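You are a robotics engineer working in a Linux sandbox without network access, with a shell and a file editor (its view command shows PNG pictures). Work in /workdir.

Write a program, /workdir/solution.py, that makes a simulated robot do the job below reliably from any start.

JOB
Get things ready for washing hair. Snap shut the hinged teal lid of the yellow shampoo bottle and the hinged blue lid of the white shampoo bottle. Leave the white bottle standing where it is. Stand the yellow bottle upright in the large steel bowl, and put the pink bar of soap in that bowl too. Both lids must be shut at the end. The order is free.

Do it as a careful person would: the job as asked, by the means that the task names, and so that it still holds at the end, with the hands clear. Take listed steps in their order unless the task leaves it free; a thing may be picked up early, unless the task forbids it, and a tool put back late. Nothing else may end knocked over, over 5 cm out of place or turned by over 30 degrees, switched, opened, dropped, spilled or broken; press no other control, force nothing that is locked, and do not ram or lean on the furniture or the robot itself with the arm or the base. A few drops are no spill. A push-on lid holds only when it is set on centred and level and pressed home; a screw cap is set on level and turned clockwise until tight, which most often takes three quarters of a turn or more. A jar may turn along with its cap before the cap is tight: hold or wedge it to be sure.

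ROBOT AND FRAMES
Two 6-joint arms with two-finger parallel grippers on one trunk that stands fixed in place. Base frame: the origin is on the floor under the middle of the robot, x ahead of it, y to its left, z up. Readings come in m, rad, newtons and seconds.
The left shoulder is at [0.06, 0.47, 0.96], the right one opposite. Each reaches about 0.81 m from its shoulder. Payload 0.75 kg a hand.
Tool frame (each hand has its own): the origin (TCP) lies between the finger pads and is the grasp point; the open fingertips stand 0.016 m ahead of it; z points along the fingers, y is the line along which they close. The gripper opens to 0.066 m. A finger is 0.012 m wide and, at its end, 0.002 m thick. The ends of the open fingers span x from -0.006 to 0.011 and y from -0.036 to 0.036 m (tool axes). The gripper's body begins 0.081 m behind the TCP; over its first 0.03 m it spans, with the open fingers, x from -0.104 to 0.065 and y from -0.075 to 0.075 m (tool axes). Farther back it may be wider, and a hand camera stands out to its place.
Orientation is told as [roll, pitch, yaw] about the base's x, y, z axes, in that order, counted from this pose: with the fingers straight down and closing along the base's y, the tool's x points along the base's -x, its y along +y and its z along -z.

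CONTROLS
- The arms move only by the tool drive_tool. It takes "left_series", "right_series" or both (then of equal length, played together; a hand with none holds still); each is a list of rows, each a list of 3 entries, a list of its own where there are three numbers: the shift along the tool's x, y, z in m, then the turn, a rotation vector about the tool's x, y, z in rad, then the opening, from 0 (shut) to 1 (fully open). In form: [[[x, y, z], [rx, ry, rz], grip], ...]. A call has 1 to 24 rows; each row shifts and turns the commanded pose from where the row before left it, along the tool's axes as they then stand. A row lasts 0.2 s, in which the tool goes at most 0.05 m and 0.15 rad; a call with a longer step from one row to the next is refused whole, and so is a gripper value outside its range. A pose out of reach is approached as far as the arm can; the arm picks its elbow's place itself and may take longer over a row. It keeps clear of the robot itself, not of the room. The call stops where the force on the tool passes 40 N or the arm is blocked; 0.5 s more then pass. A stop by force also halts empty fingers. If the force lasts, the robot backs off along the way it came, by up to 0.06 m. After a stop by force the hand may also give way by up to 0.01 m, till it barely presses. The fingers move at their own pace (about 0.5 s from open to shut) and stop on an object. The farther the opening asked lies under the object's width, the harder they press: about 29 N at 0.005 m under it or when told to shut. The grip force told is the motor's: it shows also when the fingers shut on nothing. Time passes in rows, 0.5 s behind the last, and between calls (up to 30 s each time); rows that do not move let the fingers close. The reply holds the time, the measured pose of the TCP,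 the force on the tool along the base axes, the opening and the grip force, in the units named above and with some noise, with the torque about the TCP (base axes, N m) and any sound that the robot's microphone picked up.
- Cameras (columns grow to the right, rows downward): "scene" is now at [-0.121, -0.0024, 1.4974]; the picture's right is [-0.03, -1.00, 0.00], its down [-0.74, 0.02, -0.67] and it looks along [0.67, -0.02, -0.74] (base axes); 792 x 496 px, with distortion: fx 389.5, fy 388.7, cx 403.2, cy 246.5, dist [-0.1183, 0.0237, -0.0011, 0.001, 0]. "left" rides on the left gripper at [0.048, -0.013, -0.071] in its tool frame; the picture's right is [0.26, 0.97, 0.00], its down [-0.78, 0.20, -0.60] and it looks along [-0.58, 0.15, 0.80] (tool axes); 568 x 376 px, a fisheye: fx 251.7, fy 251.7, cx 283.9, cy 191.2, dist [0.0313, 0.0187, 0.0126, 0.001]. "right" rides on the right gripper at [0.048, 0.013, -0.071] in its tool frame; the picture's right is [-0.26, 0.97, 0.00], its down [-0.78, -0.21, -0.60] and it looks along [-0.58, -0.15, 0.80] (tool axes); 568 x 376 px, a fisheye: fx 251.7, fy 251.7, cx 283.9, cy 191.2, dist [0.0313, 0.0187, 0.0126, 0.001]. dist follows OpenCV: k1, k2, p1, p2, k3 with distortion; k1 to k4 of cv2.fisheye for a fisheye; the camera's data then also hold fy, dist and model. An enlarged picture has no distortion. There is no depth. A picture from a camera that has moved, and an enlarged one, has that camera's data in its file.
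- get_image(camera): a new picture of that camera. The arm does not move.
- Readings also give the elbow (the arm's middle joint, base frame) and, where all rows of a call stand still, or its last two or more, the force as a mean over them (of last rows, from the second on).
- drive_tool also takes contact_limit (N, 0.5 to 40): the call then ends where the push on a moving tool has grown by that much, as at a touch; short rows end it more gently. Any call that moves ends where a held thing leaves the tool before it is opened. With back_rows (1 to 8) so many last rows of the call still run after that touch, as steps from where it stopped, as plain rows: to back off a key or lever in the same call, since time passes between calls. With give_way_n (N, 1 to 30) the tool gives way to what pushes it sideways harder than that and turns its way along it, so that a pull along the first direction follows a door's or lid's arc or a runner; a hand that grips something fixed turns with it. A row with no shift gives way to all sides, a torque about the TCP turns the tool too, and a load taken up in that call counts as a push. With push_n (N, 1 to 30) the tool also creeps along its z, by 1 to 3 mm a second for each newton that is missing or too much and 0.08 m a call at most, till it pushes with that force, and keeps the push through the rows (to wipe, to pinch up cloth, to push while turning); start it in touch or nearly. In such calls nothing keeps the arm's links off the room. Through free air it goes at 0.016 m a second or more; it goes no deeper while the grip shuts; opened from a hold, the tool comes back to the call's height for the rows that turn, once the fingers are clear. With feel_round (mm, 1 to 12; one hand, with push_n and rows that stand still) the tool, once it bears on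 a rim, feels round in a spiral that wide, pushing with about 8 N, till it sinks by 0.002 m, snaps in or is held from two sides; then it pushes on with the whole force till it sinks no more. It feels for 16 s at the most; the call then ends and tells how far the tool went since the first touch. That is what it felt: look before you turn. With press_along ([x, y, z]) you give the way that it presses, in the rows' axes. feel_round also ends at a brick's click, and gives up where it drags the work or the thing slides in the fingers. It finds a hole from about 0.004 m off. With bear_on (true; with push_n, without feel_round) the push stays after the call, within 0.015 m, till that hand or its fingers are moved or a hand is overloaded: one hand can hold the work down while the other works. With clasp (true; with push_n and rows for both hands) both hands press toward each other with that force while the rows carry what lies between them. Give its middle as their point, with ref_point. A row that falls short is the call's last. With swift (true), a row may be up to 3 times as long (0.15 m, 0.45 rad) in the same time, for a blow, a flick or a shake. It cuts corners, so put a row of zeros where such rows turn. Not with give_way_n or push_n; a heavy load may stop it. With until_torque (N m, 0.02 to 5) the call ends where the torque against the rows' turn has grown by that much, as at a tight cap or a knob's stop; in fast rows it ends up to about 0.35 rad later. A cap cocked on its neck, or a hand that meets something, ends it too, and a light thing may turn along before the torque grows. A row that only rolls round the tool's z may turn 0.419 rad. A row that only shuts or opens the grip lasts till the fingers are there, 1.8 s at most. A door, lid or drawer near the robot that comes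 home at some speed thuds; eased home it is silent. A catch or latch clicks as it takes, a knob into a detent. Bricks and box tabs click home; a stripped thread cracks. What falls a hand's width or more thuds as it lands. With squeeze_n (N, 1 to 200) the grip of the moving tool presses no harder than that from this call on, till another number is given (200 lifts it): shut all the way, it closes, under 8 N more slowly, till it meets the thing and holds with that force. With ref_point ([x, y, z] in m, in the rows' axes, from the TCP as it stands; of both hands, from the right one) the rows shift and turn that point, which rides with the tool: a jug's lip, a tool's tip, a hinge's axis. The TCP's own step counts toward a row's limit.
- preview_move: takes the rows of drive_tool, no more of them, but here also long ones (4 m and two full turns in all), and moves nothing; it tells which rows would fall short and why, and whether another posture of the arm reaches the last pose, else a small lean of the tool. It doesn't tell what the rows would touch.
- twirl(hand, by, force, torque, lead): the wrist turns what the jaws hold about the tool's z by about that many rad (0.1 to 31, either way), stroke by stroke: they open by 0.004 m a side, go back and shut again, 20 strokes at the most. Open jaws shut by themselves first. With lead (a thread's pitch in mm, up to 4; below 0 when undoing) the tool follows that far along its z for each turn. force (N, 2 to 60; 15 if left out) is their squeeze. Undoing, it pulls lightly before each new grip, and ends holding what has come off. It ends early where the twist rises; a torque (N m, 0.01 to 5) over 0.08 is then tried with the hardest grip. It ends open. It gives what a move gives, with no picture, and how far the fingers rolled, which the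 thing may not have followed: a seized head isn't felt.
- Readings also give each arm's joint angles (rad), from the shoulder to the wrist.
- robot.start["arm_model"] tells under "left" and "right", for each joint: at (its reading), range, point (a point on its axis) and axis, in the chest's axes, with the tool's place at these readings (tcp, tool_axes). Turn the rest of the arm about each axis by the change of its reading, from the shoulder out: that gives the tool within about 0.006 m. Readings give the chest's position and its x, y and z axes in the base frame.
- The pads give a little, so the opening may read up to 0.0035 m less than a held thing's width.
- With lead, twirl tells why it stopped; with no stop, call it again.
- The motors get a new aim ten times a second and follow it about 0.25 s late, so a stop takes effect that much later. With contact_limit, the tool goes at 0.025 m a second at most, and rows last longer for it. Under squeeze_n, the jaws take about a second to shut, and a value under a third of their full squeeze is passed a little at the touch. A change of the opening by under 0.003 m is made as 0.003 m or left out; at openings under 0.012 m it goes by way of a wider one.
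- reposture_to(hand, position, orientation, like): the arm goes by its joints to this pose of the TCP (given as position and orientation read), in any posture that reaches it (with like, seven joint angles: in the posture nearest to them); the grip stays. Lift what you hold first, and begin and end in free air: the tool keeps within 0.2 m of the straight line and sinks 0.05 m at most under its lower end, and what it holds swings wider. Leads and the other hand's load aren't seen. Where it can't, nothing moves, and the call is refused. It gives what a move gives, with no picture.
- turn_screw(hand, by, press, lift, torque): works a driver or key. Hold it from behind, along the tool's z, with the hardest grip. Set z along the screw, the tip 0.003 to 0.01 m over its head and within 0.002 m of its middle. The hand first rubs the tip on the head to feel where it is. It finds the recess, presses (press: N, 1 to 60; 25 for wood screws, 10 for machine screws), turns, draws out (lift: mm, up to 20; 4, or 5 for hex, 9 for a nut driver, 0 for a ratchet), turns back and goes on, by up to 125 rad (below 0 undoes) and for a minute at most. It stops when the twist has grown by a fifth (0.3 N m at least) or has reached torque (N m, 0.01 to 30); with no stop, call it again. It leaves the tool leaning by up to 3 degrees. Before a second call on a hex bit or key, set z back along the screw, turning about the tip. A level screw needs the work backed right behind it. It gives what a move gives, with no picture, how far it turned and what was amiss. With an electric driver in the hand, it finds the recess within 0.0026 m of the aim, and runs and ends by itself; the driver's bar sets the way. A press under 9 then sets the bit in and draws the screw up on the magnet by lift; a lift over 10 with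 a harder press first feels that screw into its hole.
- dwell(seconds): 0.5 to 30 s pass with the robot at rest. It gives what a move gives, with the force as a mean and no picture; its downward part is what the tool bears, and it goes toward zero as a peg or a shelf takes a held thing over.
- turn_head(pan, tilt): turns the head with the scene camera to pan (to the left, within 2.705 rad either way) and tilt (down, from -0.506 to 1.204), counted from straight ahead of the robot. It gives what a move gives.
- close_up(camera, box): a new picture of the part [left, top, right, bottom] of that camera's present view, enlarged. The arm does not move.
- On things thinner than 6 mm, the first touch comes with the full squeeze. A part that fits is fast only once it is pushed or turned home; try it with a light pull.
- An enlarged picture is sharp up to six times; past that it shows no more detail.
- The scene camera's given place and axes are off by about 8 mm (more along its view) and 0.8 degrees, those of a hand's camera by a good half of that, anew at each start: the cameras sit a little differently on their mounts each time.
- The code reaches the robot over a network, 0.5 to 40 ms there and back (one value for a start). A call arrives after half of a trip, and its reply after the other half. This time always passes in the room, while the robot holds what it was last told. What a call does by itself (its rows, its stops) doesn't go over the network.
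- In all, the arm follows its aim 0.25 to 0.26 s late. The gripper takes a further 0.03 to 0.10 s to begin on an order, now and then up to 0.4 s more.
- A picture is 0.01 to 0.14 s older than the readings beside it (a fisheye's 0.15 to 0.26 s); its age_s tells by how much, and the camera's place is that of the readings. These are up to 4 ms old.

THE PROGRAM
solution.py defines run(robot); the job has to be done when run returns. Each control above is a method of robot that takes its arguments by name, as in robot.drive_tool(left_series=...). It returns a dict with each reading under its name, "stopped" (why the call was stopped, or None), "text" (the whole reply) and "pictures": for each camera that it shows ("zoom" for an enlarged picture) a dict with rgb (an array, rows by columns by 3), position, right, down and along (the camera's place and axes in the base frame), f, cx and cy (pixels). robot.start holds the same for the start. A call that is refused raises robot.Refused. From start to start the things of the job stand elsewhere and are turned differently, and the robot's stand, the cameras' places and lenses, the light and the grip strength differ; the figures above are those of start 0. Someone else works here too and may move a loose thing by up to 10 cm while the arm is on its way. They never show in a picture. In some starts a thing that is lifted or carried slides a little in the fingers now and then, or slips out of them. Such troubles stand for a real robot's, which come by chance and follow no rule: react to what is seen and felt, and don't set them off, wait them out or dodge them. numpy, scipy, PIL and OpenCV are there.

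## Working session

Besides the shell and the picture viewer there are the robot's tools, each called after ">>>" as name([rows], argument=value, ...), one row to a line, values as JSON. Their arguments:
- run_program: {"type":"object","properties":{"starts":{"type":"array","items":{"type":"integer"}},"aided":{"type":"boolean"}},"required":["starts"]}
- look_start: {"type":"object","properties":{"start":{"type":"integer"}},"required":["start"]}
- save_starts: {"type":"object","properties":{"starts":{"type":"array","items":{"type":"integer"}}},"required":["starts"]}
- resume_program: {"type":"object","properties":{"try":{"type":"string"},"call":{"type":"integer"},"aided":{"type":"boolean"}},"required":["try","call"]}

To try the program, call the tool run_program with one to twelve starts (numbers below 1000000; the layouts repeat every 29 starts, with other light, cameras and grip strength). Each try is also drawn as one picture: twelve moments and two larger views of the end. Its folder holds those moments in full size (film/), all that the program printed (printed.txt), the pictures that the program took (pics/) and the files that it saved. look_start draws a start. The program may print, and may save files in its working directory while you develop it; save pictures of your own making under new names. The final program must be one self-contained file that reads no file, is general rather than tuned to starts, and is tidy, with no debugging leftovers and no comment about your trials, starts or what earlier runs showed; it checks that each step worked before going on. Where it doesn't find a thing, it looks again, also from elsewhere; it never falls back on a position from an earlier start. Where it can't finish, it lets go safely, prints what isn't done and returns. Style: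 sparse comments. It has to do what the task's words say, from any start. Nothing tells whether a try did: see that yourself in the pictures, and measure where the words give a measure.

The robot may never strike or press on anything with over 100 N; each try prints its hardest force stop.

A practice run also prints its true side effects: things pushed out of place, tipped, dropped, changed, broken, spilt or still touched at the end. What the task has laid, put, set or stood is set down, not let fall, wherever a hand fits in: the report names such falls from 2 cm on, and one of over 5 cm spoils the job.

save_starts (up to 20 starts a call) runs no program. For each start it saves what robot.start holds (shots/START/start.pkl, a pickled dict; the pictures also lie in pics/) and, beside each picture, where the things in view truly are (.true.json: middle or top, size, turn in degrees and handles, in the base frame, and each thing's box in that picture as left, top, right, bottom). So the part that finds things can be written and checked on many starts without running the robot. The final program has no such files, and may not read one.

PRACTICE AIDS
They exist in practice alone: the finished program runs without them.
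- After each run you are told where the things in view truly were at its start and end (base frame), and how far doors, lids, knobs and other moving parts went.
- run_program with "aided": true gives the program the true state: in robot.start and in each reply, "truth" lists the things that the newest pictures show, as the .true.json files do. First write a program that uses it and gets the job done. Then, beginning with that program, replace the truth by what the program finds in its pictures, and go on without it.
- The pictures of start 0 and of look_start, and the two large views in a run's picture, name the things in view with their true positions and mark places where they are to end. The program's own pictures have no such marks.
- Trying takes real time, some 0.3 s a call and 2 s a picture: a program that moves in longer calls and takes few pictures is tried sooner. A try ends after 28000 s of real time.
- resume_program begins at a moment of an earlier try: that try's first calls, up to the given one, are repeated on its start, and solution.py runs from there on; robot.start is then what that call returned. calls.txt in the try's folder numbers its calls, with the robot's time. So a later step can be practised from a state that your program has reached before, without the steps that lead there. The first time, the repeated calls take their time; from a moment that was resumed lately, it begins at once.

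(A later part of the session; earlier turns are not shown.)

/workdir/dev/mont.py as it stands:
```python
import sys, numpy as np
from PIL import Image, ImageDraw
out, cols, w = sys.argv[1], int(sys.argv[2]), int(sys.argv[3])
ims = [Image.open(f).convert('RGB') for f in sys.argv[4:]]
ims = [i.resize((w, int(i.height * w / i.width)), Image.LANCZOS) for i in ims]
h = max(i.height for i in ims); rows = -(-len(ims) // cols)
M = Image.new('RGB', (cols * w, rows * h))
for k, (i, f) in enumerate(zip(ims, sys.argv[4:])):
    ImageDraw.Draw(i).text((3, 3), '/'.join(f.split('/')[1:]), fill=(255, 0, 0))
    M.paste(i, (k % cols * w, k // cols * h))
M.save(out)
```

>>> run_program(starts=[1,2,3,4,5,6], aided=true)

```text
start 1: the program ran to its end; ended at 184 s after 134 calls; force stops 0; side effects: none; picture: runs/018_start1/film.png
truly, at the start (base frame, m): shampoo bottle flip lid middle [0.552, -0.29, 1.066], turned to 100.0 degrees (shut 0.0, open 150.0); junior shampoo bottle flip lid middle [0.519, 0.195, 1.064], turned to 110.0 degrees (shut 0.0, open 150.0); junior shampoo bottle middle [0.55, 0.191, 0.947], turned 82.0 degrees; steel mixing bowl middle [0.517, -0.073, 0.912], turned -101.0 degrees; bar of soap middle [0.463, 0.258, 0.865], turned -57.0 degrees
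truly, at the end (base frame, m): shampoo bottle flip lid middle [0.58, -0.29, 1.05], turned to -0.0 degrees (shut 0.0, open 150.0); junior shampoo bottle flip lid middle [0.505, -0.054, 1.054], turned to -0.0 degrees (shut 0.0, open 150.0); junior shampoo bottle middle [0.504, -0.054, 0.951], turned 43.0 degrees; steel mixing bowl middle [0.517, -0.073, 0.912], turned -101.0 degrees; bar of soap middle [0.538, -0.093, 0.869], turned -133.0 degrees
truly, parts that move: shampoo bottle flip lid turns from 0 (shut) to 150 (open) degrees: 100 at the start, -0 to 100 on the way, -0 at the end; junior shampoo bottle flip lid turns from 0 (shut) to 150 (open) degrees: 110 at the start, 0 to 110 on the way, -0 at the end; right table drawer slides from 0 (shut) to 320 (open) mm: 0 at the start, 0 to 0 on the way, 0 at the end; left bulb wall of the blue bottle slides from 0 (shut) to 4 (open) mm: -0 at the start, -0 to -0 on the way, -0 at the end; left table drawer slides from 0 (shut) to 320 (open) mm: 0 at the start, 0 to 0 on the way, 0 at the end; right bulb wall of the blue bottle slides from 0 (shut) to 4 (open) mm: -0 at the start, -0 to -0 on the way, -0 at the end
Done.

start 2: the program ran to its end; ended at 342 s after 346 calls; force stops 0; side effects: none; picture: runs/018_start2/film.png
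truly, at the start (base frame, m): shampoo bottle flip lid middle [0.452, -0.29, 1.066], turned to 100.0 degrees (shut 0.0, open 150.0); junior shampoo bottle flip lid middle [0.558, 0.253, 1.064], turned to 110.0 degrees (shut 0.0, open 150.0); junior shampoo bottle middle [0.527, 0.245, 0.947], turned -76.0 degrees; steel mixing bowl middle [0.422, -0.066, 0.912], turned 176.0 degrees; bar of soap middle [0.358, 0.247, 0.865], turned -94.0 degrees; shampoo bottle middle [0.48, -0.29, 0.947], turned 90.0 degrees; bottle cap middle [0.675, 0.39, 0.94], turned -72.0 degrees; left bulb wall of the serum bottle middle [0.641, 0.663, 0.948], slid to -0.0 (shut 0.0, open 0.004); right bulb wall of the serum bottle middle [0.639, 0.667, 0.948], slid to -0.0 (shut 0.0, open 0.004)
truly, at the end (base frame, m): shampoo bottle flip lid middle [0.48, -0.29, 1.05], turned to -0.0 degrees (shut 0.0, open 150.0); junior shampoo bottle flip lid middle [0.553, 0.251, 1.066], turned to 93.6 degrees (shut 0.0, open 150.0); junior shampoo bottle middle [0.528, 0.244, 0.947], turned -74.0 degrees; steel mixing bowl middle [0.422, -0.066, 0.912], turned 176.0 degrees; bar of soap middle [0.358, 0.247, 0.865], turned -94.0 degrees; bottle cap middle [0.675, 0.39, 0.94], turned -72.0 degrees; vanilla extract bottle middle [0.675, 0.39, 0.897], turned -72.0 degrees; bottle cap middle [0.768, 0.057, 0.946], turned -80.0 degrees; bottle cap middle [0.73, 0.48, 0.925], turned -78.0 degrees; left table drawer middle [0.508, 0.3, 0.751], slid to 0.0 (shut 0.0, open 0.32); lavender oil bottle middle [0.768, 0.057, 0.91], turned -80.0 degrees; bottle cap middle [0.82, 0.073, 0.946], turned 22.0 degrees; small mixing bowl middle [0.703, -0.002, 0.886], turned -90.0 degrees; rosemary oil bottle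 middle [0.73, 0.48, 0.889], turned -78.0 degrees; funnel middle [0.664, -0.104, 0.963], turned -100.0 degrees; jojoba oil bottle middle [0.82, 0.073, 0.909], turned 22.0 degrees
truly, parts that move: shampoo bottle flip lid turns from 0 (shut) to 150 (open) degrees: 100 at the start, -0 to 100 on the way, -0 at the end; junior shampoo bottle flip lid turns from 0 (shut) to 150 (open) degrees: 110 at the start, 93.5 to 110 on the way, 93.6 at the end; left bulb wall of the serum bottle slides from 0 (shut) to 4 (open) mm: -0 at the start, -0 to -0 on the way, -0 at the end; right bulb wall of the serum bottle slides from 0 (shut) to 4 (open) mm: -0 at the start, -0 to -0 on the way, -0 at the end; right table drawer slides from 0 (shut) to 320 (open) mm: 0 at the start, 0 to 0 on the way, 0 at the end; right bulb wall of the blue bottle slides from 0 (shut) to 4 (open) mm: -0 at the start, -0 to -0 on the way, -0 at the end; left bulb wall of the blue bottle slides from 0 (shut) to 4 (open) mm: -0 at the start, -0 to -0 on the way, -0 at the end; left table drawer slides from 0 (shut) to 320 (open) mm: 0 at the start, 0 to 0 on the way, 0 at the end
Trouble: the yellow bottle's lid did not click
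Trouble: the yellow bottle's lid did not click
Trouble: the yellow bottle's lid did not click
Trouble: the yellow bottle's lid did not click
Trouble: the yellow bottle's lid did not click
Trouble: the yellow bottle's lid did not click
Trouble: the yellow bottle's lid did not click
Trouble: the yellow bottle's lid did not click
Trouble: the yellow bottle's lid did not click
Trouble: the yellow bottle's lid did not click
Trouble: the yellow bottle's lid did not click
Not done: snap the yellow bottle's lid shut; put the soap in the bowl; stand the yellow bottle in the bowl

start 3: the program ran to its end; ended at 150 s after 112 calls; force stops 0; side effects: none; picture: runs/018_start3/film.png
truly, at the start (base frame, m): shampoo bottle flip lid middle [0.552, -0.24, 1.066], turned to 100.0 degrees (shut 0.0, open 150.0); junior shampoo bottle flip lid middle [0.576, 0.337, 1.064], turned to 110.0 degrees (shut 0.0, open 150.0); junior shampoo bottle middle [0.607, 0.341, 0.947], turned 98.0 degrees; steel mixing bowl middle [0.504, -0.04, 0.912], turned -82.0 degrees; bar of soap middle [0.488, 0.311, 0.865], turned -22.0 degrees; shampoo bottle middle [0.58, -0.24, 0.947], turned 90.0 degrees
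truly, at the end (base frame, m): shampoo bottle flip lid middle [0.58, -0.24, 1.05], turned to -0.0 degrees (shut 0.0, open 150.0); junior shampoo bottle flip lid middle [0.489, -0.054, 1.054], turned to -0.0 degrees (shut 0.0, open 150.0); junior shampoo bottle middle [0.488, -0.054, 0.951], turned 120.0 degrees; steel mixing bowl middle [0.505, -0.04, 0.912], turned -82.0 degrees; bar of soap middle [0.531, -0.027, 0.869], turned -63.0 degrees
truly, parts that move: shampoo bottle flip lid turns from 0 (shut) to 150 (open) degrees: 100 at the start, -0 to 100 on the way, -0 at the end; junior shampoo bottle flip lid turns from 0 (shut) to 150 (open) degrees: 110 at the start, -0 to 110 on the way, -0 at the end; right table drawer slides from 0 (shut) to 320 (open) mm: 0 at the start, 0 to 0 on the way, 0 at the end; left bulb wall of the blue bottle slides from 0 (shut) to 4 (open) mm: -0 at the start, -0 to -0 on the way, -0 at the end; left table drawer slides from 0 (shut) to 320 (open) mm: 0 at the start, 0 to 0 on the way, 0 at the end; right bulb wall of the blue bottle slides from 0 (shut) to 4 (open) mm: -0 at the start, -0 to -0 on the way, -0 at the end; left bulb wall of the serum bottle slides from 0 (shut) to 4 (open) mm: -0 at the start, -0 to -0 on the way, -0 at the end
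Done.

start 4: the program ran to its end; ended at 179 s after 141 calls; force stops 4, the hardest at 40 N; side effects: shampoo is still touched; shampoo lid is still touched; picture: runs/018_start4/film.png
truly, at the start (base frame, m): shampoo bottle flip lid middle [0.552, -0.29, 1.066], turned to 100.0 degrees (shut 0.0, open 150.0); junior shampoo bottle flip lid middle [0.632, 0.242, 1.064], turned to 110.0 degrees (shut 0.0, open 150.0); junior shampoo bottle middle [0.62, 0.213, 0.947], turned -22.0 degrees; steel mixing bowl middle [0.535, -0.093, 0.912], turned 90.0 degrees; bar of soap middle [0.443, 0.101, 0.865], turned -104.0 degrees
truly, at the end (base frame, m): shampoo bottle flip lid middle [0.58, -0.29, 1.05], turned to -0.0 degrees (shut 0.0, open 150.0); junior shampoo bottle flip lid middle [0.474, -0.016, 1.196], turned to 0.0 degrees (shut 0.0, open 150.0); junior shampoo bottle middle [0.467, -0.011, 1.094], turned 16.0 degrees; steel mixing bowl middle [0.535, -0.093, 0.912], turned 90.0 degrees; bar of soap middle [0.556, -0.114, 0.869], turned -136.0 degrees; funnel middle [0.764, -0.104, 0.963], turned -100.0 degrees; shampoo bottle middle [0.58, -0.29, 0.947], turned 90.0 degrees; cobalt dropper bottle middle [0.765, -0.099, 0.907], turned -90.0 degrees
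truly, parts that move: shampoo bottle flip lid turns from 0 (shut) to 150 (open) degrees: 100 at the start, 0 to 100 on the way, -0 at the end; junior shampoo bottle flip lid turns from 0 (shut) to 150 (open) degrees: 110 at the start, -0 to 110 on the way, 0 at the end; right table drawer slides from 0 (shut) to 320 (open) mm: 0 at the start, 0 to 0 on the way, 0 at the end; left bulb wall of the blue bottle slides from 0 (shut) to 4 (open) mm: -0 at the start, -0 to -0 on the way, -0 at the end; right bulb wall of the blue bottle slides from 0 (shut) to 4 (open) mm: -0 at the start, -0 to -0 on the way, -0 at the end; left table drawer slides from 0 (shut) to 320 (open) mm: 0 at the start, 0 to 0 on the way, 0 at the end; left bulb wall of the serum bottle slides from 0 (shut) to 4 (open) mm: -0 at the start, -0 to -0 on the way, -0 at the end
Trouble: the left arm was stopped: stopped in row 4 (left hand): the force on the tool passed its limit at 40 N (the readings are from after the stop); the commanded pose is now the measured one
Trouble: the left arm was stopped: stopped in row 13 (left hand): the force on the tool passed its limit at 40 N (the readings are from after the stop); the commanded pose is now the measured one
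Trouble: the left arm was stopped: stopped in row 3 (left hand): the force on the tool passed its limit at 40 N (the readings are from after the stop); the commanded pose is now the measured one
Trouble: the left arm was stopped: stopped in row 4 (left hand): the force on the tool passed its limit at 40 N (the readings are from after the stop); the commanded pose is now the measured one
Trouble: there is no safe way to stand the yellow bottle in the bowl
Trouble: there is no safe way to stand the yellow bottle in the bowl
Trouble: there is no safe way to stand the yellow bottle in the bowl
Trouble: there is no safe way to stand the yellow bottle in the bowl
Trouble: there is no safe way to stand the yellow bottle in the bowl
Not done: put down the yellow bottle; stand the yellow bottle in the bowl

start 5: the program ran to its end; ended at 185 s after 137 calls; force stops 0; side effects: none; picture: runs/018_start5/film.png
truly, at the start (base frame, m): shampoo bottle flip lid middle [0.402, -0.44, 1.066], turned to 100.0 degrees (shut 0.0, open 150.0); junior shampoo bottle flip lid middle [0.528, 0.115, 1.064], turned to 110.0 degrees (shut 0.0, open 150.0); junior shampoo bottle middle [0.498, 0.106, 0.947], turned -73.0 degrees; steel mixing bowl middle [0.374, -0.197, 0.912], turned -106.0 degrees; bar of soap middle [0.286, 0.067, 0.865], turned -48.0 degrees; shampoo bottle middle [0.43, -0.44, 0.947], turned 90.0 degrees; funnel middle [0.614, -0.254, 0.963], turned -100.0 degrees; right bulb wall of the serum bottle middle [0.589, 0.517, 0.948], slid to -0.0 (shut 0.0, open 0.004); left bulb wall of the serum bottle middle [0.591, 0.512, 0.948], slid to -0.0 (shut 0.0, open 0.004); dropper middle [0.59, 0.515, 0.898], turned -70.0 degrees; cobalt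 dropper bottle middle [0.615, -0.249, 0.907], turned -90.0 degrees; hair oil bottle middle [0.59, 0.515, 0.889], turned -70.0 degrees; bottle cap middle [0.645, 0.415, 0.925], turned -65.0 degrees
truly, at the end (base frame, m): shampoo bottle flip lid middle [0.43, -0.44, 1.05], turned to -0.0 degrees (shut 0.0, open 150.0); junior shampoo bottle flip lid middle [0.361, -0.177, 1.054], turned to -0.0 degrees (shut 0.0, open 150.0); junior shampoo bottle middle [0.362, -0.177, 0.951], turned -137.0 degrees; steel mixing bowl middle [0.374, -0.197, 0.912], turned -106.0 degrees; bar of soap middle [0.398, -0.215, 0.869], turned -127.0 degrees; shampoo bottle middle [0.43, -0.44, 0.947], turned 90.0 degrees; right bulb wall of the serum bottle middle [0.589, 0.517, 0.948], slid to -0.0 (shut 0.0, open 0.004); left bulb wall of the serum bottle middle [0.591, 0.512, 0.948], slid to -0.0 (shut 0.0, open 0.004); dropper middle [0.59, 0.515, 0.898], turned -70.0 degrees
truly, parts that move: shampoo bottle flip lid turns from 0 (shut) to 150 (open) degrees: 100 at the start, 0 to 100 on the way, -0 at the end; junior shampoo bottle flip lid turns from 0 (shut) to 150 (open) degrees: 110 at the start, 0 to 110 on the way, -0 at the end; right bulb wall of the serum bottle slides from 0 (shut) to 4 (open) mm: -0 at the start, -0 to -0 on the way, -0 at the end; left bulb wall of the serum bottle slides from 0 (shut) to 4 (open) mm: -0 at the start, -0 to -0 on the way, -0 at the end; right table drawer slides from 0 (shut) to 320 (open) mm: 0 at the start, 0 to 0 on the way, 0 at the end; right bulb wall of the blue bottle slides from 0 (shut) to 4 (open) mm: -0 at the start, -0 to -0 on the way, -0 at the end; left bulb wall of the blue bottle slides from 0 (shut) to 4 (open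) mm: -0 at the start, -0 to -0 on the way, -0 at the end; left table drawer slides from 0 (shut) to 320 (open) mm: 0 at the start, 0 to 0 on the way, 0 at the end
Done.

start 6: the program ran to its end; ended at 156 s after 114 calls; force stops 0; side effects: none; picture: runs/018_start6/film.png
truly, at the start (base frame, m): shampoo bottle flip lid middle [0.552, -0.24, 1.066], turned to 100.0 degrees (shut 0.0, open 150.0); junior shampoo bottle flip lid middle [0.579, 0.33, 1.064], turned to 110.0 degrees (shut 0.0, open 150.0); junior shampoo bottle middle [0.561, 0.304, 0.947], turned -35.0 degrees; steel mixing bowl middle [0.53, -0.009, 0.912], turned -3.0 degrees; bar of soap middle [0.442, 0.216, 0.865], turned -52.0 degrees; shampoo bottle middle [0.58, -0.24, 0.947], turned 90.0 degrees
truly, at the end (base frame, m): shampoo bottle flip lid middle [0.581, -0.24, 1.05], turned to 0.0 degrees (shut 0.0, open 150.0); junior shampoo bottle flip lid middle [0.554, 0.005, 1.054], turned to -0.0 degrees (shut 0.0, open 150.0); junior shampoo bottle middle [0.554, 0.005, 0.951], turned -48.0 degrees; steel mixing bowl middle [0.533, -0.011, 0.912], turned -4.0 degrees; bar of soap middle [0.521, -0.034, 0.869], turned -38.0 degrees
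truly, parts that move: shampoo bottle flip lid turns from 0 (shut) to 150 (open) degrees: 100 at the start, 0 to 100 on the way, 0 at the end; junior shampoo bottle flip lid turns from 0 (shut) to 150 (open) degrees: 110 at the start, -0 to 110 on the way, -0 at the end; right table drawer slides from 0 (shut) to 320 (open) mm: 0 at the start, 0 to 0 on the way, 0 at the end; left bulb wall of the blue bottle slides from 0 (shut) to 4 (open) mm: -0 at the start, -0 to -0 on the way, -0 at the end; left bulb wall of the serum bottle slides from 0 (shut) to 4 (open) mm: -0 at the start, -0 to -0 on the way, -0 at the end; left table drawer slides from 0 (shut) to 320 (open) mm: 0 at the start, 0 to 0 on the way, 0 at the end; right bulb wall of the blue bottle slides from 0 (shut) to 4 (open) mm: -0 at the start, -0 to -0 on the way, -0 at the end
Done.
```

```bash
cd /workdir; R=runs/018_start2; sed -n '/> shut yellow/,$p' $R/log.txt | cut -c1-190 | head -42; echo; sed -n '/> take_bottle/,$p' runs/018_start4/log.txt | cut -c1-210 | grep -v "^[<>]" | sed -n 9,32p
```

```text
> shut yellow bottle
> sweep yellow bottle
> plan_sweep yellow bottle
< plan_sweep 0.1s ((-1.6697734645043854), (1.1519173063162575))
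  #36 l t=44.6 to [0.567 0.332 1.106] err [ 3.1  2.3 -4.2] 0.7d F [-21.  -1.  -5.] q [ 0.85  1.16  1.77 -1.24] dq 0.01 op 0.066 
  fit11 yellow bottle q=0.91 p [0.518 0.242 1.027] yaw -171 up [-1.7 -0.6] lid 113 moved [-16.4  -0.1 -16.4] | err [ -8.7  -2.7 -17.5] -5.0d lid 110.0 0.1s
  #38 l t=46.7 to [0.547 0.285 1.072] err [-0.5  0.1 -1.6] 0.3d F [24.  0.  2.] q [ 1.14  1.14  1.61 -1.37] dq 0.01 op 0.066 
  fit12 yellow bottle q=0.84 p [0.519 0.24  1.031] yaw -173 up [ 0.4 -2.2] lid 111 moved [ 1.  -1.7  3.5] | err [ -7.7  -4.5 -14. ] -7.8d lid 110.0 0.0s
  #40 l t=48.3 to [0.546 0.252 1.063] err [0.9 0.3 0.4] 0.3d F [4. 2. 6.] q [ 1.14  1.15  1.55 -1.36] dq 0.01 op 0.066 
  #41 l t=51.6 to [0.484 0.245 1.072] err [-0.4 -1.2  1.6] 0.2d F [20. -1.  2.] q [ 1.48  1.17  1.47 -1.45] dq 0.00 op 0.066 y[0.509, 0.241, 0.949] y-76 t11 ylid 93.9
  #42 l t=53.0 to [0.486 0.267 1.114] err [ 1.   2.7 -0.2] 0.2d F [-0. -1. -8.] q [ 1.38  1.15  1.58 -1.35] dq 0.01 op 0.066 y[0.539, 0.248, 0.948] y-76 t7 ylid 93.5
> press yellow bottle 0.036
> plan_press yellow bottle
< plan_press 0.1s [[-0.81 0.448 0.378] [ 0.406 0.894 -0.189] [-0.423 0. -0.906]]
  #43 l t=57.0 to [0.515 0.239 1.11 ] err [-0.2 -3.6  3.3] 1.2d F [-1.  1.  4.] q [ 1.14 -0.01  1.3   0.01] dq 0.02 op 0.066 y[0.527, 0.245, 0.947] y-76 t0
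  fit13 yellow bottle q=0.96 p [0.529 0.251 1.04 ] yaw -165 up [ 0.4 -3.9] lid -43 moved [ 9.9 10.6  9.1] | err [ 2.2  6.1 -4.9] 1.0d lid 93.5 0.1s
  #45 l t=58.6 to [0.525 0.249 1.091] err [-1.8 -0.4 -4.6] 1.1d F [-4.  0.  2.] q [ 1.2   0.02  1.27 -0.03] dq 0.01 op 0.0 
  #46 l t=59.8 to [0.525 0.249 1.091] err [1.4 2.2 3.5] 0.7d F [ 4. -2. -4.] q [ 1.18  0.    1.26 -0.02] dq 0.01 op 0.0 
  #47 l t=60.9 to [0.525 0.249 1.091] err [-0.9  0.6 -0.7] 0.3d F [19. -9.  8.] q [ 1.2   0.01  1.26 -0.03] dq 0.00 op 0.0 
  fit14 yellow bottle q=0.74 p [0.528 0.249 1.039] yaw -165 up [ 0.3 -3.8] lid -43 moved [-0.5 -1.6 -1.2] | err [ 1.7  4.5 -6.2] 0.6d lid 93.5 0.0s
  #49 l t=62.5 to [0.515 0.245 1.074] err [-1.1 -1.7 -0.9] 0.2d F [19. -8.  7.] q [ 1.3   0.    1.18 -0.01] dq 0.00 op 0.0 
  #50 nudge [ 514.   243.  1069.8] [18. -9.  7.] 
  #51 nudge [ 513.6  243.1 1065. ] [ 19. -10.   7.] 
  #52 nudge [ 514.   243.7 1062. ] [ 17. -10.   7.] 
  #53 nudge [ 514.1  243.7 1059. ] [18. -9.  7.] 
  #54 nudge [ 514.4  243.8 1059. ] [ 16. -10.   9.] 
  #55 nudge [ 514.4  243.9 1059. ] [16. -8. 11.] 
  #56 nudge [ 514.3  243.9 1058.9] [13. -8. 12.] 
  #57 nudge [ 513.8  243.8 1058.8] [11. -8. 15.] 
  #58 nudge [ 514.3  243.9 1058.9] [11. -7. 16.] 
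  #59 nudge [ 514.9  244.1 1059. ] [10. -7. 19.] y[0.528, 0.245, 0.947] y-76 t0
  #60 nudge [ 514.5  244.1 1058.9] [ 9. -8. 20.] 
  #61 nudge [ 515.1  244.2 1059. ] [ 8. -7. 22.] y[0.528, 0.245, 0.947] y-76 t1
  #62 nudge [ 514.9  244.1 1058.9] [ 9. -7. 25.] 
  #63 nudge [ 515.7  243.8 1058.9] [ 9. -7. 28.] y[0.529, 0.245, 0.948] y-75 t1
  #64 l t=74.8 to [0.525 0.247 1.118] err [-1.  -1.2 -1.1] 0.3d F [-18.   9. -13.] q [ 1.08  0.01  1.36 -0.02] dq 0.00 op 0.0 y[0.527, 0.245, 0.947] y-75 t0
  #65 grip 1.0 0.0658 0.1 
< press TROUBLE the yellow bottle's lid did not click
< shut TROUBLE the yellow bottle's lid did not click
> take_stock
  #66 l t=79.9 to [0.25 0.52 1.2 ] err [-0.4  1.5 -3. ] 0.5d F [ 9.  1. 10.] q [ 1.51  0.01  2.05 -0.27] dq 0.02 op 0.0658 
  fit15 white bottle q=1.00 p [ 0.48  -0.291  1.045] yaw 3 up [0.9 1.2] lid 3 moved [ 0.1 -0.1 -0.4] | err [-0.3 -0.9 -0.3] 3.1d lid -0.0 0.0s

  !! call 116 stopped in row 4 (left hand): the force on the tool passed its limit at 40 N (the readings are from after the stop); the commanded pose is now the measured one None [-33.8, 4.5, -12.2] [0.8, 0.9, 
  #117 l t=157.8 to [0.551 0.223 1.193] err [-0.6  1.3 -0.6] 0.8d F [29. -4.  9.] q [ 0.71  1.04  1.56 -1.16] dq 0.02 op 0.0376 y[0.548, 0.228, 1.087] y-21 t2
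  survey: missing [] score 0.64 shift [ 0.005  0.004 -0.013] bowl err [3. 2.] y[0.548, 0.228, 1.088] y-21 t2
  #120 l t=162.4 to [ 0.492 -0.031  1.193] err [-2.9 -3.8  0.7] 0.5d F [-2.  3. -2.] q [ 0.66 -0.01  0.86  0.02] dq 0.03 op 0.0376 y[0.486, -0.032, 1.093] y16 t0 ylid -0.0
  fit33 yellow bottle q=0.82 p [ 0.487 -0.032  1.19 ] yaw -77 up [-0.2  0.2] lid 5 moved [ 0.8 -1.  -0.6] | err [ 0.1  1.3 -0.8] -2.4d lid -0.0 0.0s
  survey: missing [] score 0.56 shift [ 0.005  0.004 -0.013] bowl err [3. 2.] y[0.487, -0.033, 1.094] y16 t0 ylid 0.0
  fit34 yellow bottle q=0.96 p [ 0.487 -0.03   1.188] yaw -75 up [-1.7  0.3] lid 5 moved [-0.2  1.8 -2.4] | err [-0.1  3.1 -3.2] -0.5d lid 0.0 0.0s
  #126 l t=165.7 to [ 0.504 -0.045  1.115] err [ 3.6  0.9 -5.2] 0.7d F [ 24. -26.   6.] q [0.91 0.02 0.63 0.02] dq 0.01 op 0.0376 y[0.499, -0.042, 1.009] y16 t2
  #127 l t=167.2 to [ 0.504 -0.045  1.088] err [-3.2 -1.   2. ] 0.8d F [ 21. -24.   4.] q [1.02 0.01 0.53 0.01] dq 0.01 op 0.0376 y[0.494, -0.043, 0.989] y15 t1
  !! call 128 stopped in row 13 (left hand): the force on the tool passed its limit at 40 N (the readings are from after the stop); the commanded pose is now the measured one None [-21.0, 24.5, -12.2] [-0.4, 0.
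  !! call 129 stopped in row 3 (left hand): the force on the tool passed its limit at 40 N (the readings are from after the stop); the commanded pose is now the measured one None [-20.0, 24.9, -9.4] [0.9, 0.6, 
  !! call 130 stopped in row 4 (left hand): the force on the tool passed its limit at 40 N (the readings are from after the stop); the commanded pose is now the measured one None [-19.3, 21.8, -9.8] [0.8, 1.0, 
  #131 l t=176.2 to [ 0.477 -0.02   1.196] err [-0.7  1.2 -3.6] 0.3d F [  2.  -3. -11.] q [0.75 0.   0.91 0.03] dq 0.05 op 0.0376 s[0.556, -0.114, 0.869] y-136 t169 y[0.467, -0.012, 1.092] y16 t5
  survey: missing [] score 0.57 shift [ 0.005  0.004 -0.013] bowl err [3. 1.] 
  survey: missing [] score 0.55 shift [ 0.005  0.004 -0.013] bowl err [3. 1.] y[0.467, -0.012, 1.093] y16 t4
  survey: missing [] score 0.55 shift [ 0.005  0.004 -0.013] bowl err [3. 2.] 
  survey: missing [] score 0.55 shift [ 0.005  0.004 -0.013] bowl err [3. 2.] y[0.467, -0.012, 1.094] y16 t4
  survey: missing [] score 0.55 shift [ 0.005  0.004 -0.013] bowl err [3. 1.] y[0.467, -0.011, 1.094] y16 t4
```

```bash
cd /workdir; R=runs/018_start2; ls $R/film; sed -n 36,44p $R/calls.txt | cut -c1-150; python dev/mont.py m.png 4 480 $R/fit11.jpg $R/fit12.jpg $R/fit13.jpg $R/fit16.jpg; grep "yellow bottle q" $R/log.txt | sed -n 7,9p | cut -c1-170; grep -h -A7 "> plan_sweep yellow" runs/018_start5/log.txt | cut -c1-200
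```

```text
00_0s.png
01_18s.png
02_45s.png
03_68s.png
04_86s.png
05_108s.png
06_141s.png
07_167s.png
08_205s.png
09_237s.png
10_291s.png
11_342s.png
36 44.6 s drive_tool
37 44.6 s get_image
38 46.7 s drive_tool
39 46.7 s get_image
40 48.3 s drive_tool
41 51.6 s drive_tool
42 53.0 s drive_tool
43 57.0 s drive_tool
44 57.0 s get_image
  fit16 yellow bottle q=0.64 p [0.537 0.243 1.042] yaw -168 up [0.4 0.1] lid -19 moved [ 8.4 -6.3  3.1] | err [10.1 -1.9 -3. ] -2.5d lid 93.5 0.1s
  fit18 yellow bottle q=0.65 p [0.529 0.251 1.04 ] yaw -164 up [ 1.2 -3.9] lid -35 moved [-3.1  5.  -1.8] | err [ 2.8  6.3 -4.9] 1.6d lid 93.5 0.0s
  fit19 yellow bottle q=0.76 p [0.529 0.249 1.039] yaw -165 up [ 0.8 -3.9] lid -41 moved [-0.7 -1.7 -0.8] | err [ 2.1  4.5 -5.6] 1.0d lid 93.5 0.1s
> plan_sweep yellow bottle
< plan_sweep 0.2s ((-1.7307944732307008), (1.1519173063162575))
  #34 l t=42.7 to [0.547 0.196 1.109] err [ 0.9 -0.4 -3.2] 0.9d F [-26.   5.  -7.] q [ 0.85  1.14  1.58 -1.16] dq 0.01 op 0.066 
  fit11 yellow bottle q=0.77 p [0.492 0.103 1.04 ] yaw -168 up [0.1 0.2] lid 110 moved [-18.3   0.4  -7.2] | err [-5.5 -2.5 -5.5] -4.7d lid 110.0 0.1s
  #36 l t=44.5 to [0.523 0.152 1.084] err [ 0.9  0.9 -2.7] 0.5d F [28. -6.  3.] q [ 1.05  1.15  1.46 -1.25] dq 0.01 op 0.066 
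  fit12 yellow bottle q=0.94 p [0.494 0.107 1.041] yaw -165 up [ 1.1 -0. ] lid 110 moved [1.2 3.2 1.8] | err [-4.3  0.7 -3.6] -2.2d lid 110.0 0.0s
  #38 l t=46.0 to [0.52  0.131 1.073] err [-0.2 -0.3  0.1] 0.3d F [ 7. -0.  6.] q [ 1.08  1.16  1.39 -1.26] dq 0.01 op 0.066 
  #39 l t=49.3 to [0.46  0.115 1.082] err [-0.3  0.2  0.8] 0.4d F [21. -6.  2.] q [ 1.36  1.18  1.3  -1.32] dq 0.01 op 0.066 ylid 13.5
```

View /workdir/m.png

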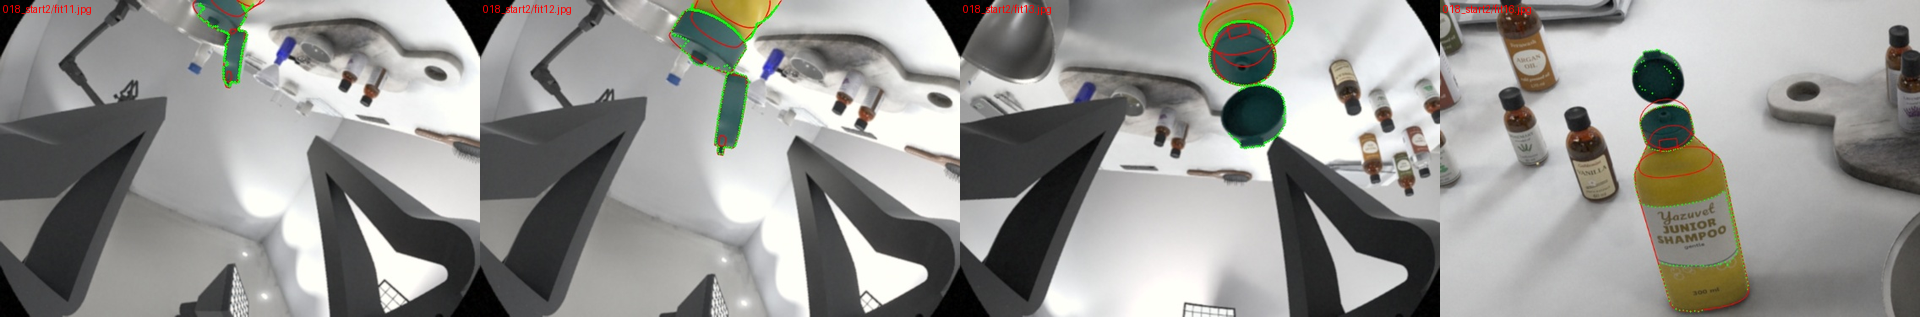

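```bash
cd /workdir; wc -l dev/*.py; cat dev/build.sh; ls runs | tail -30
```

```text
    87 dev/a_head.py
    14 dev/an3.py
    15 dev/an6.py
   168 dev/b_arm.py
   124 dev/c_view.py
    25 dev/cols.py
   141 dev/d_shapes.py
    90 dev/dbg.py
    17 dev/dbg_proj.py
    23 dev/e1.py
    36 dev/e2.py
    19 dev/e3.py
    22 dev/e4.py
    25 dev/e5.py
    16 dev/e6.py
    13 dev/e7.py
    29 dev/e8.py
   120 dev/e_eyes.py
   420 dev/f_job.py
    36 dev/fitbowl.py
    46 dev/fitfinger.py
    34 dev/fitfinger2.py
    68 dev/fitshape.py
    45 dev/fitshape2.py
    14 dev/fitshape3.py
    16 dev/g_run.py
    13 dev/lay.py
    94 dev/lib0.py
    11 dev/mont.py
    17 dev/offline.py
   133 dev/old_b_arm.py
    15 dev/old_dbg.py
    13 dev/t2.py
    14 dev/t_bottle.py
    23 dev/t_fit.py
     8 dev/t_mask.py
    10 dev/t_plan.py
    13 dev/t_rim.py
     9 dev/t_scene.py
    19 dev/t_soap.py
  2055 total
#!/bin/sh
cd /workdir/dev
cat a_head.py c_view.py d_shapes.py b_arm.py e_eyes.py f_job.py g_run.py > ../solution.py
[ "$1" = dbg ] && cat dbg.py >> ../solution.py
python -c "import ast;ast.parse(open('/workdir/solution.py').read())"
004_start0
005_start0
006_start0
006_start3
006_start7
007_start7
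008_start7
009_start19
010_start2
011_start2
011_start20
011_start22
011_start4
011_start7
011_start8
012_start0
012_start7
013_start0
013_start23
013_start25
014_start0
015_start22
016_start7
017_start7
018_start1
018_start2
018_start3
018_start4
018_start5
018_start6
```

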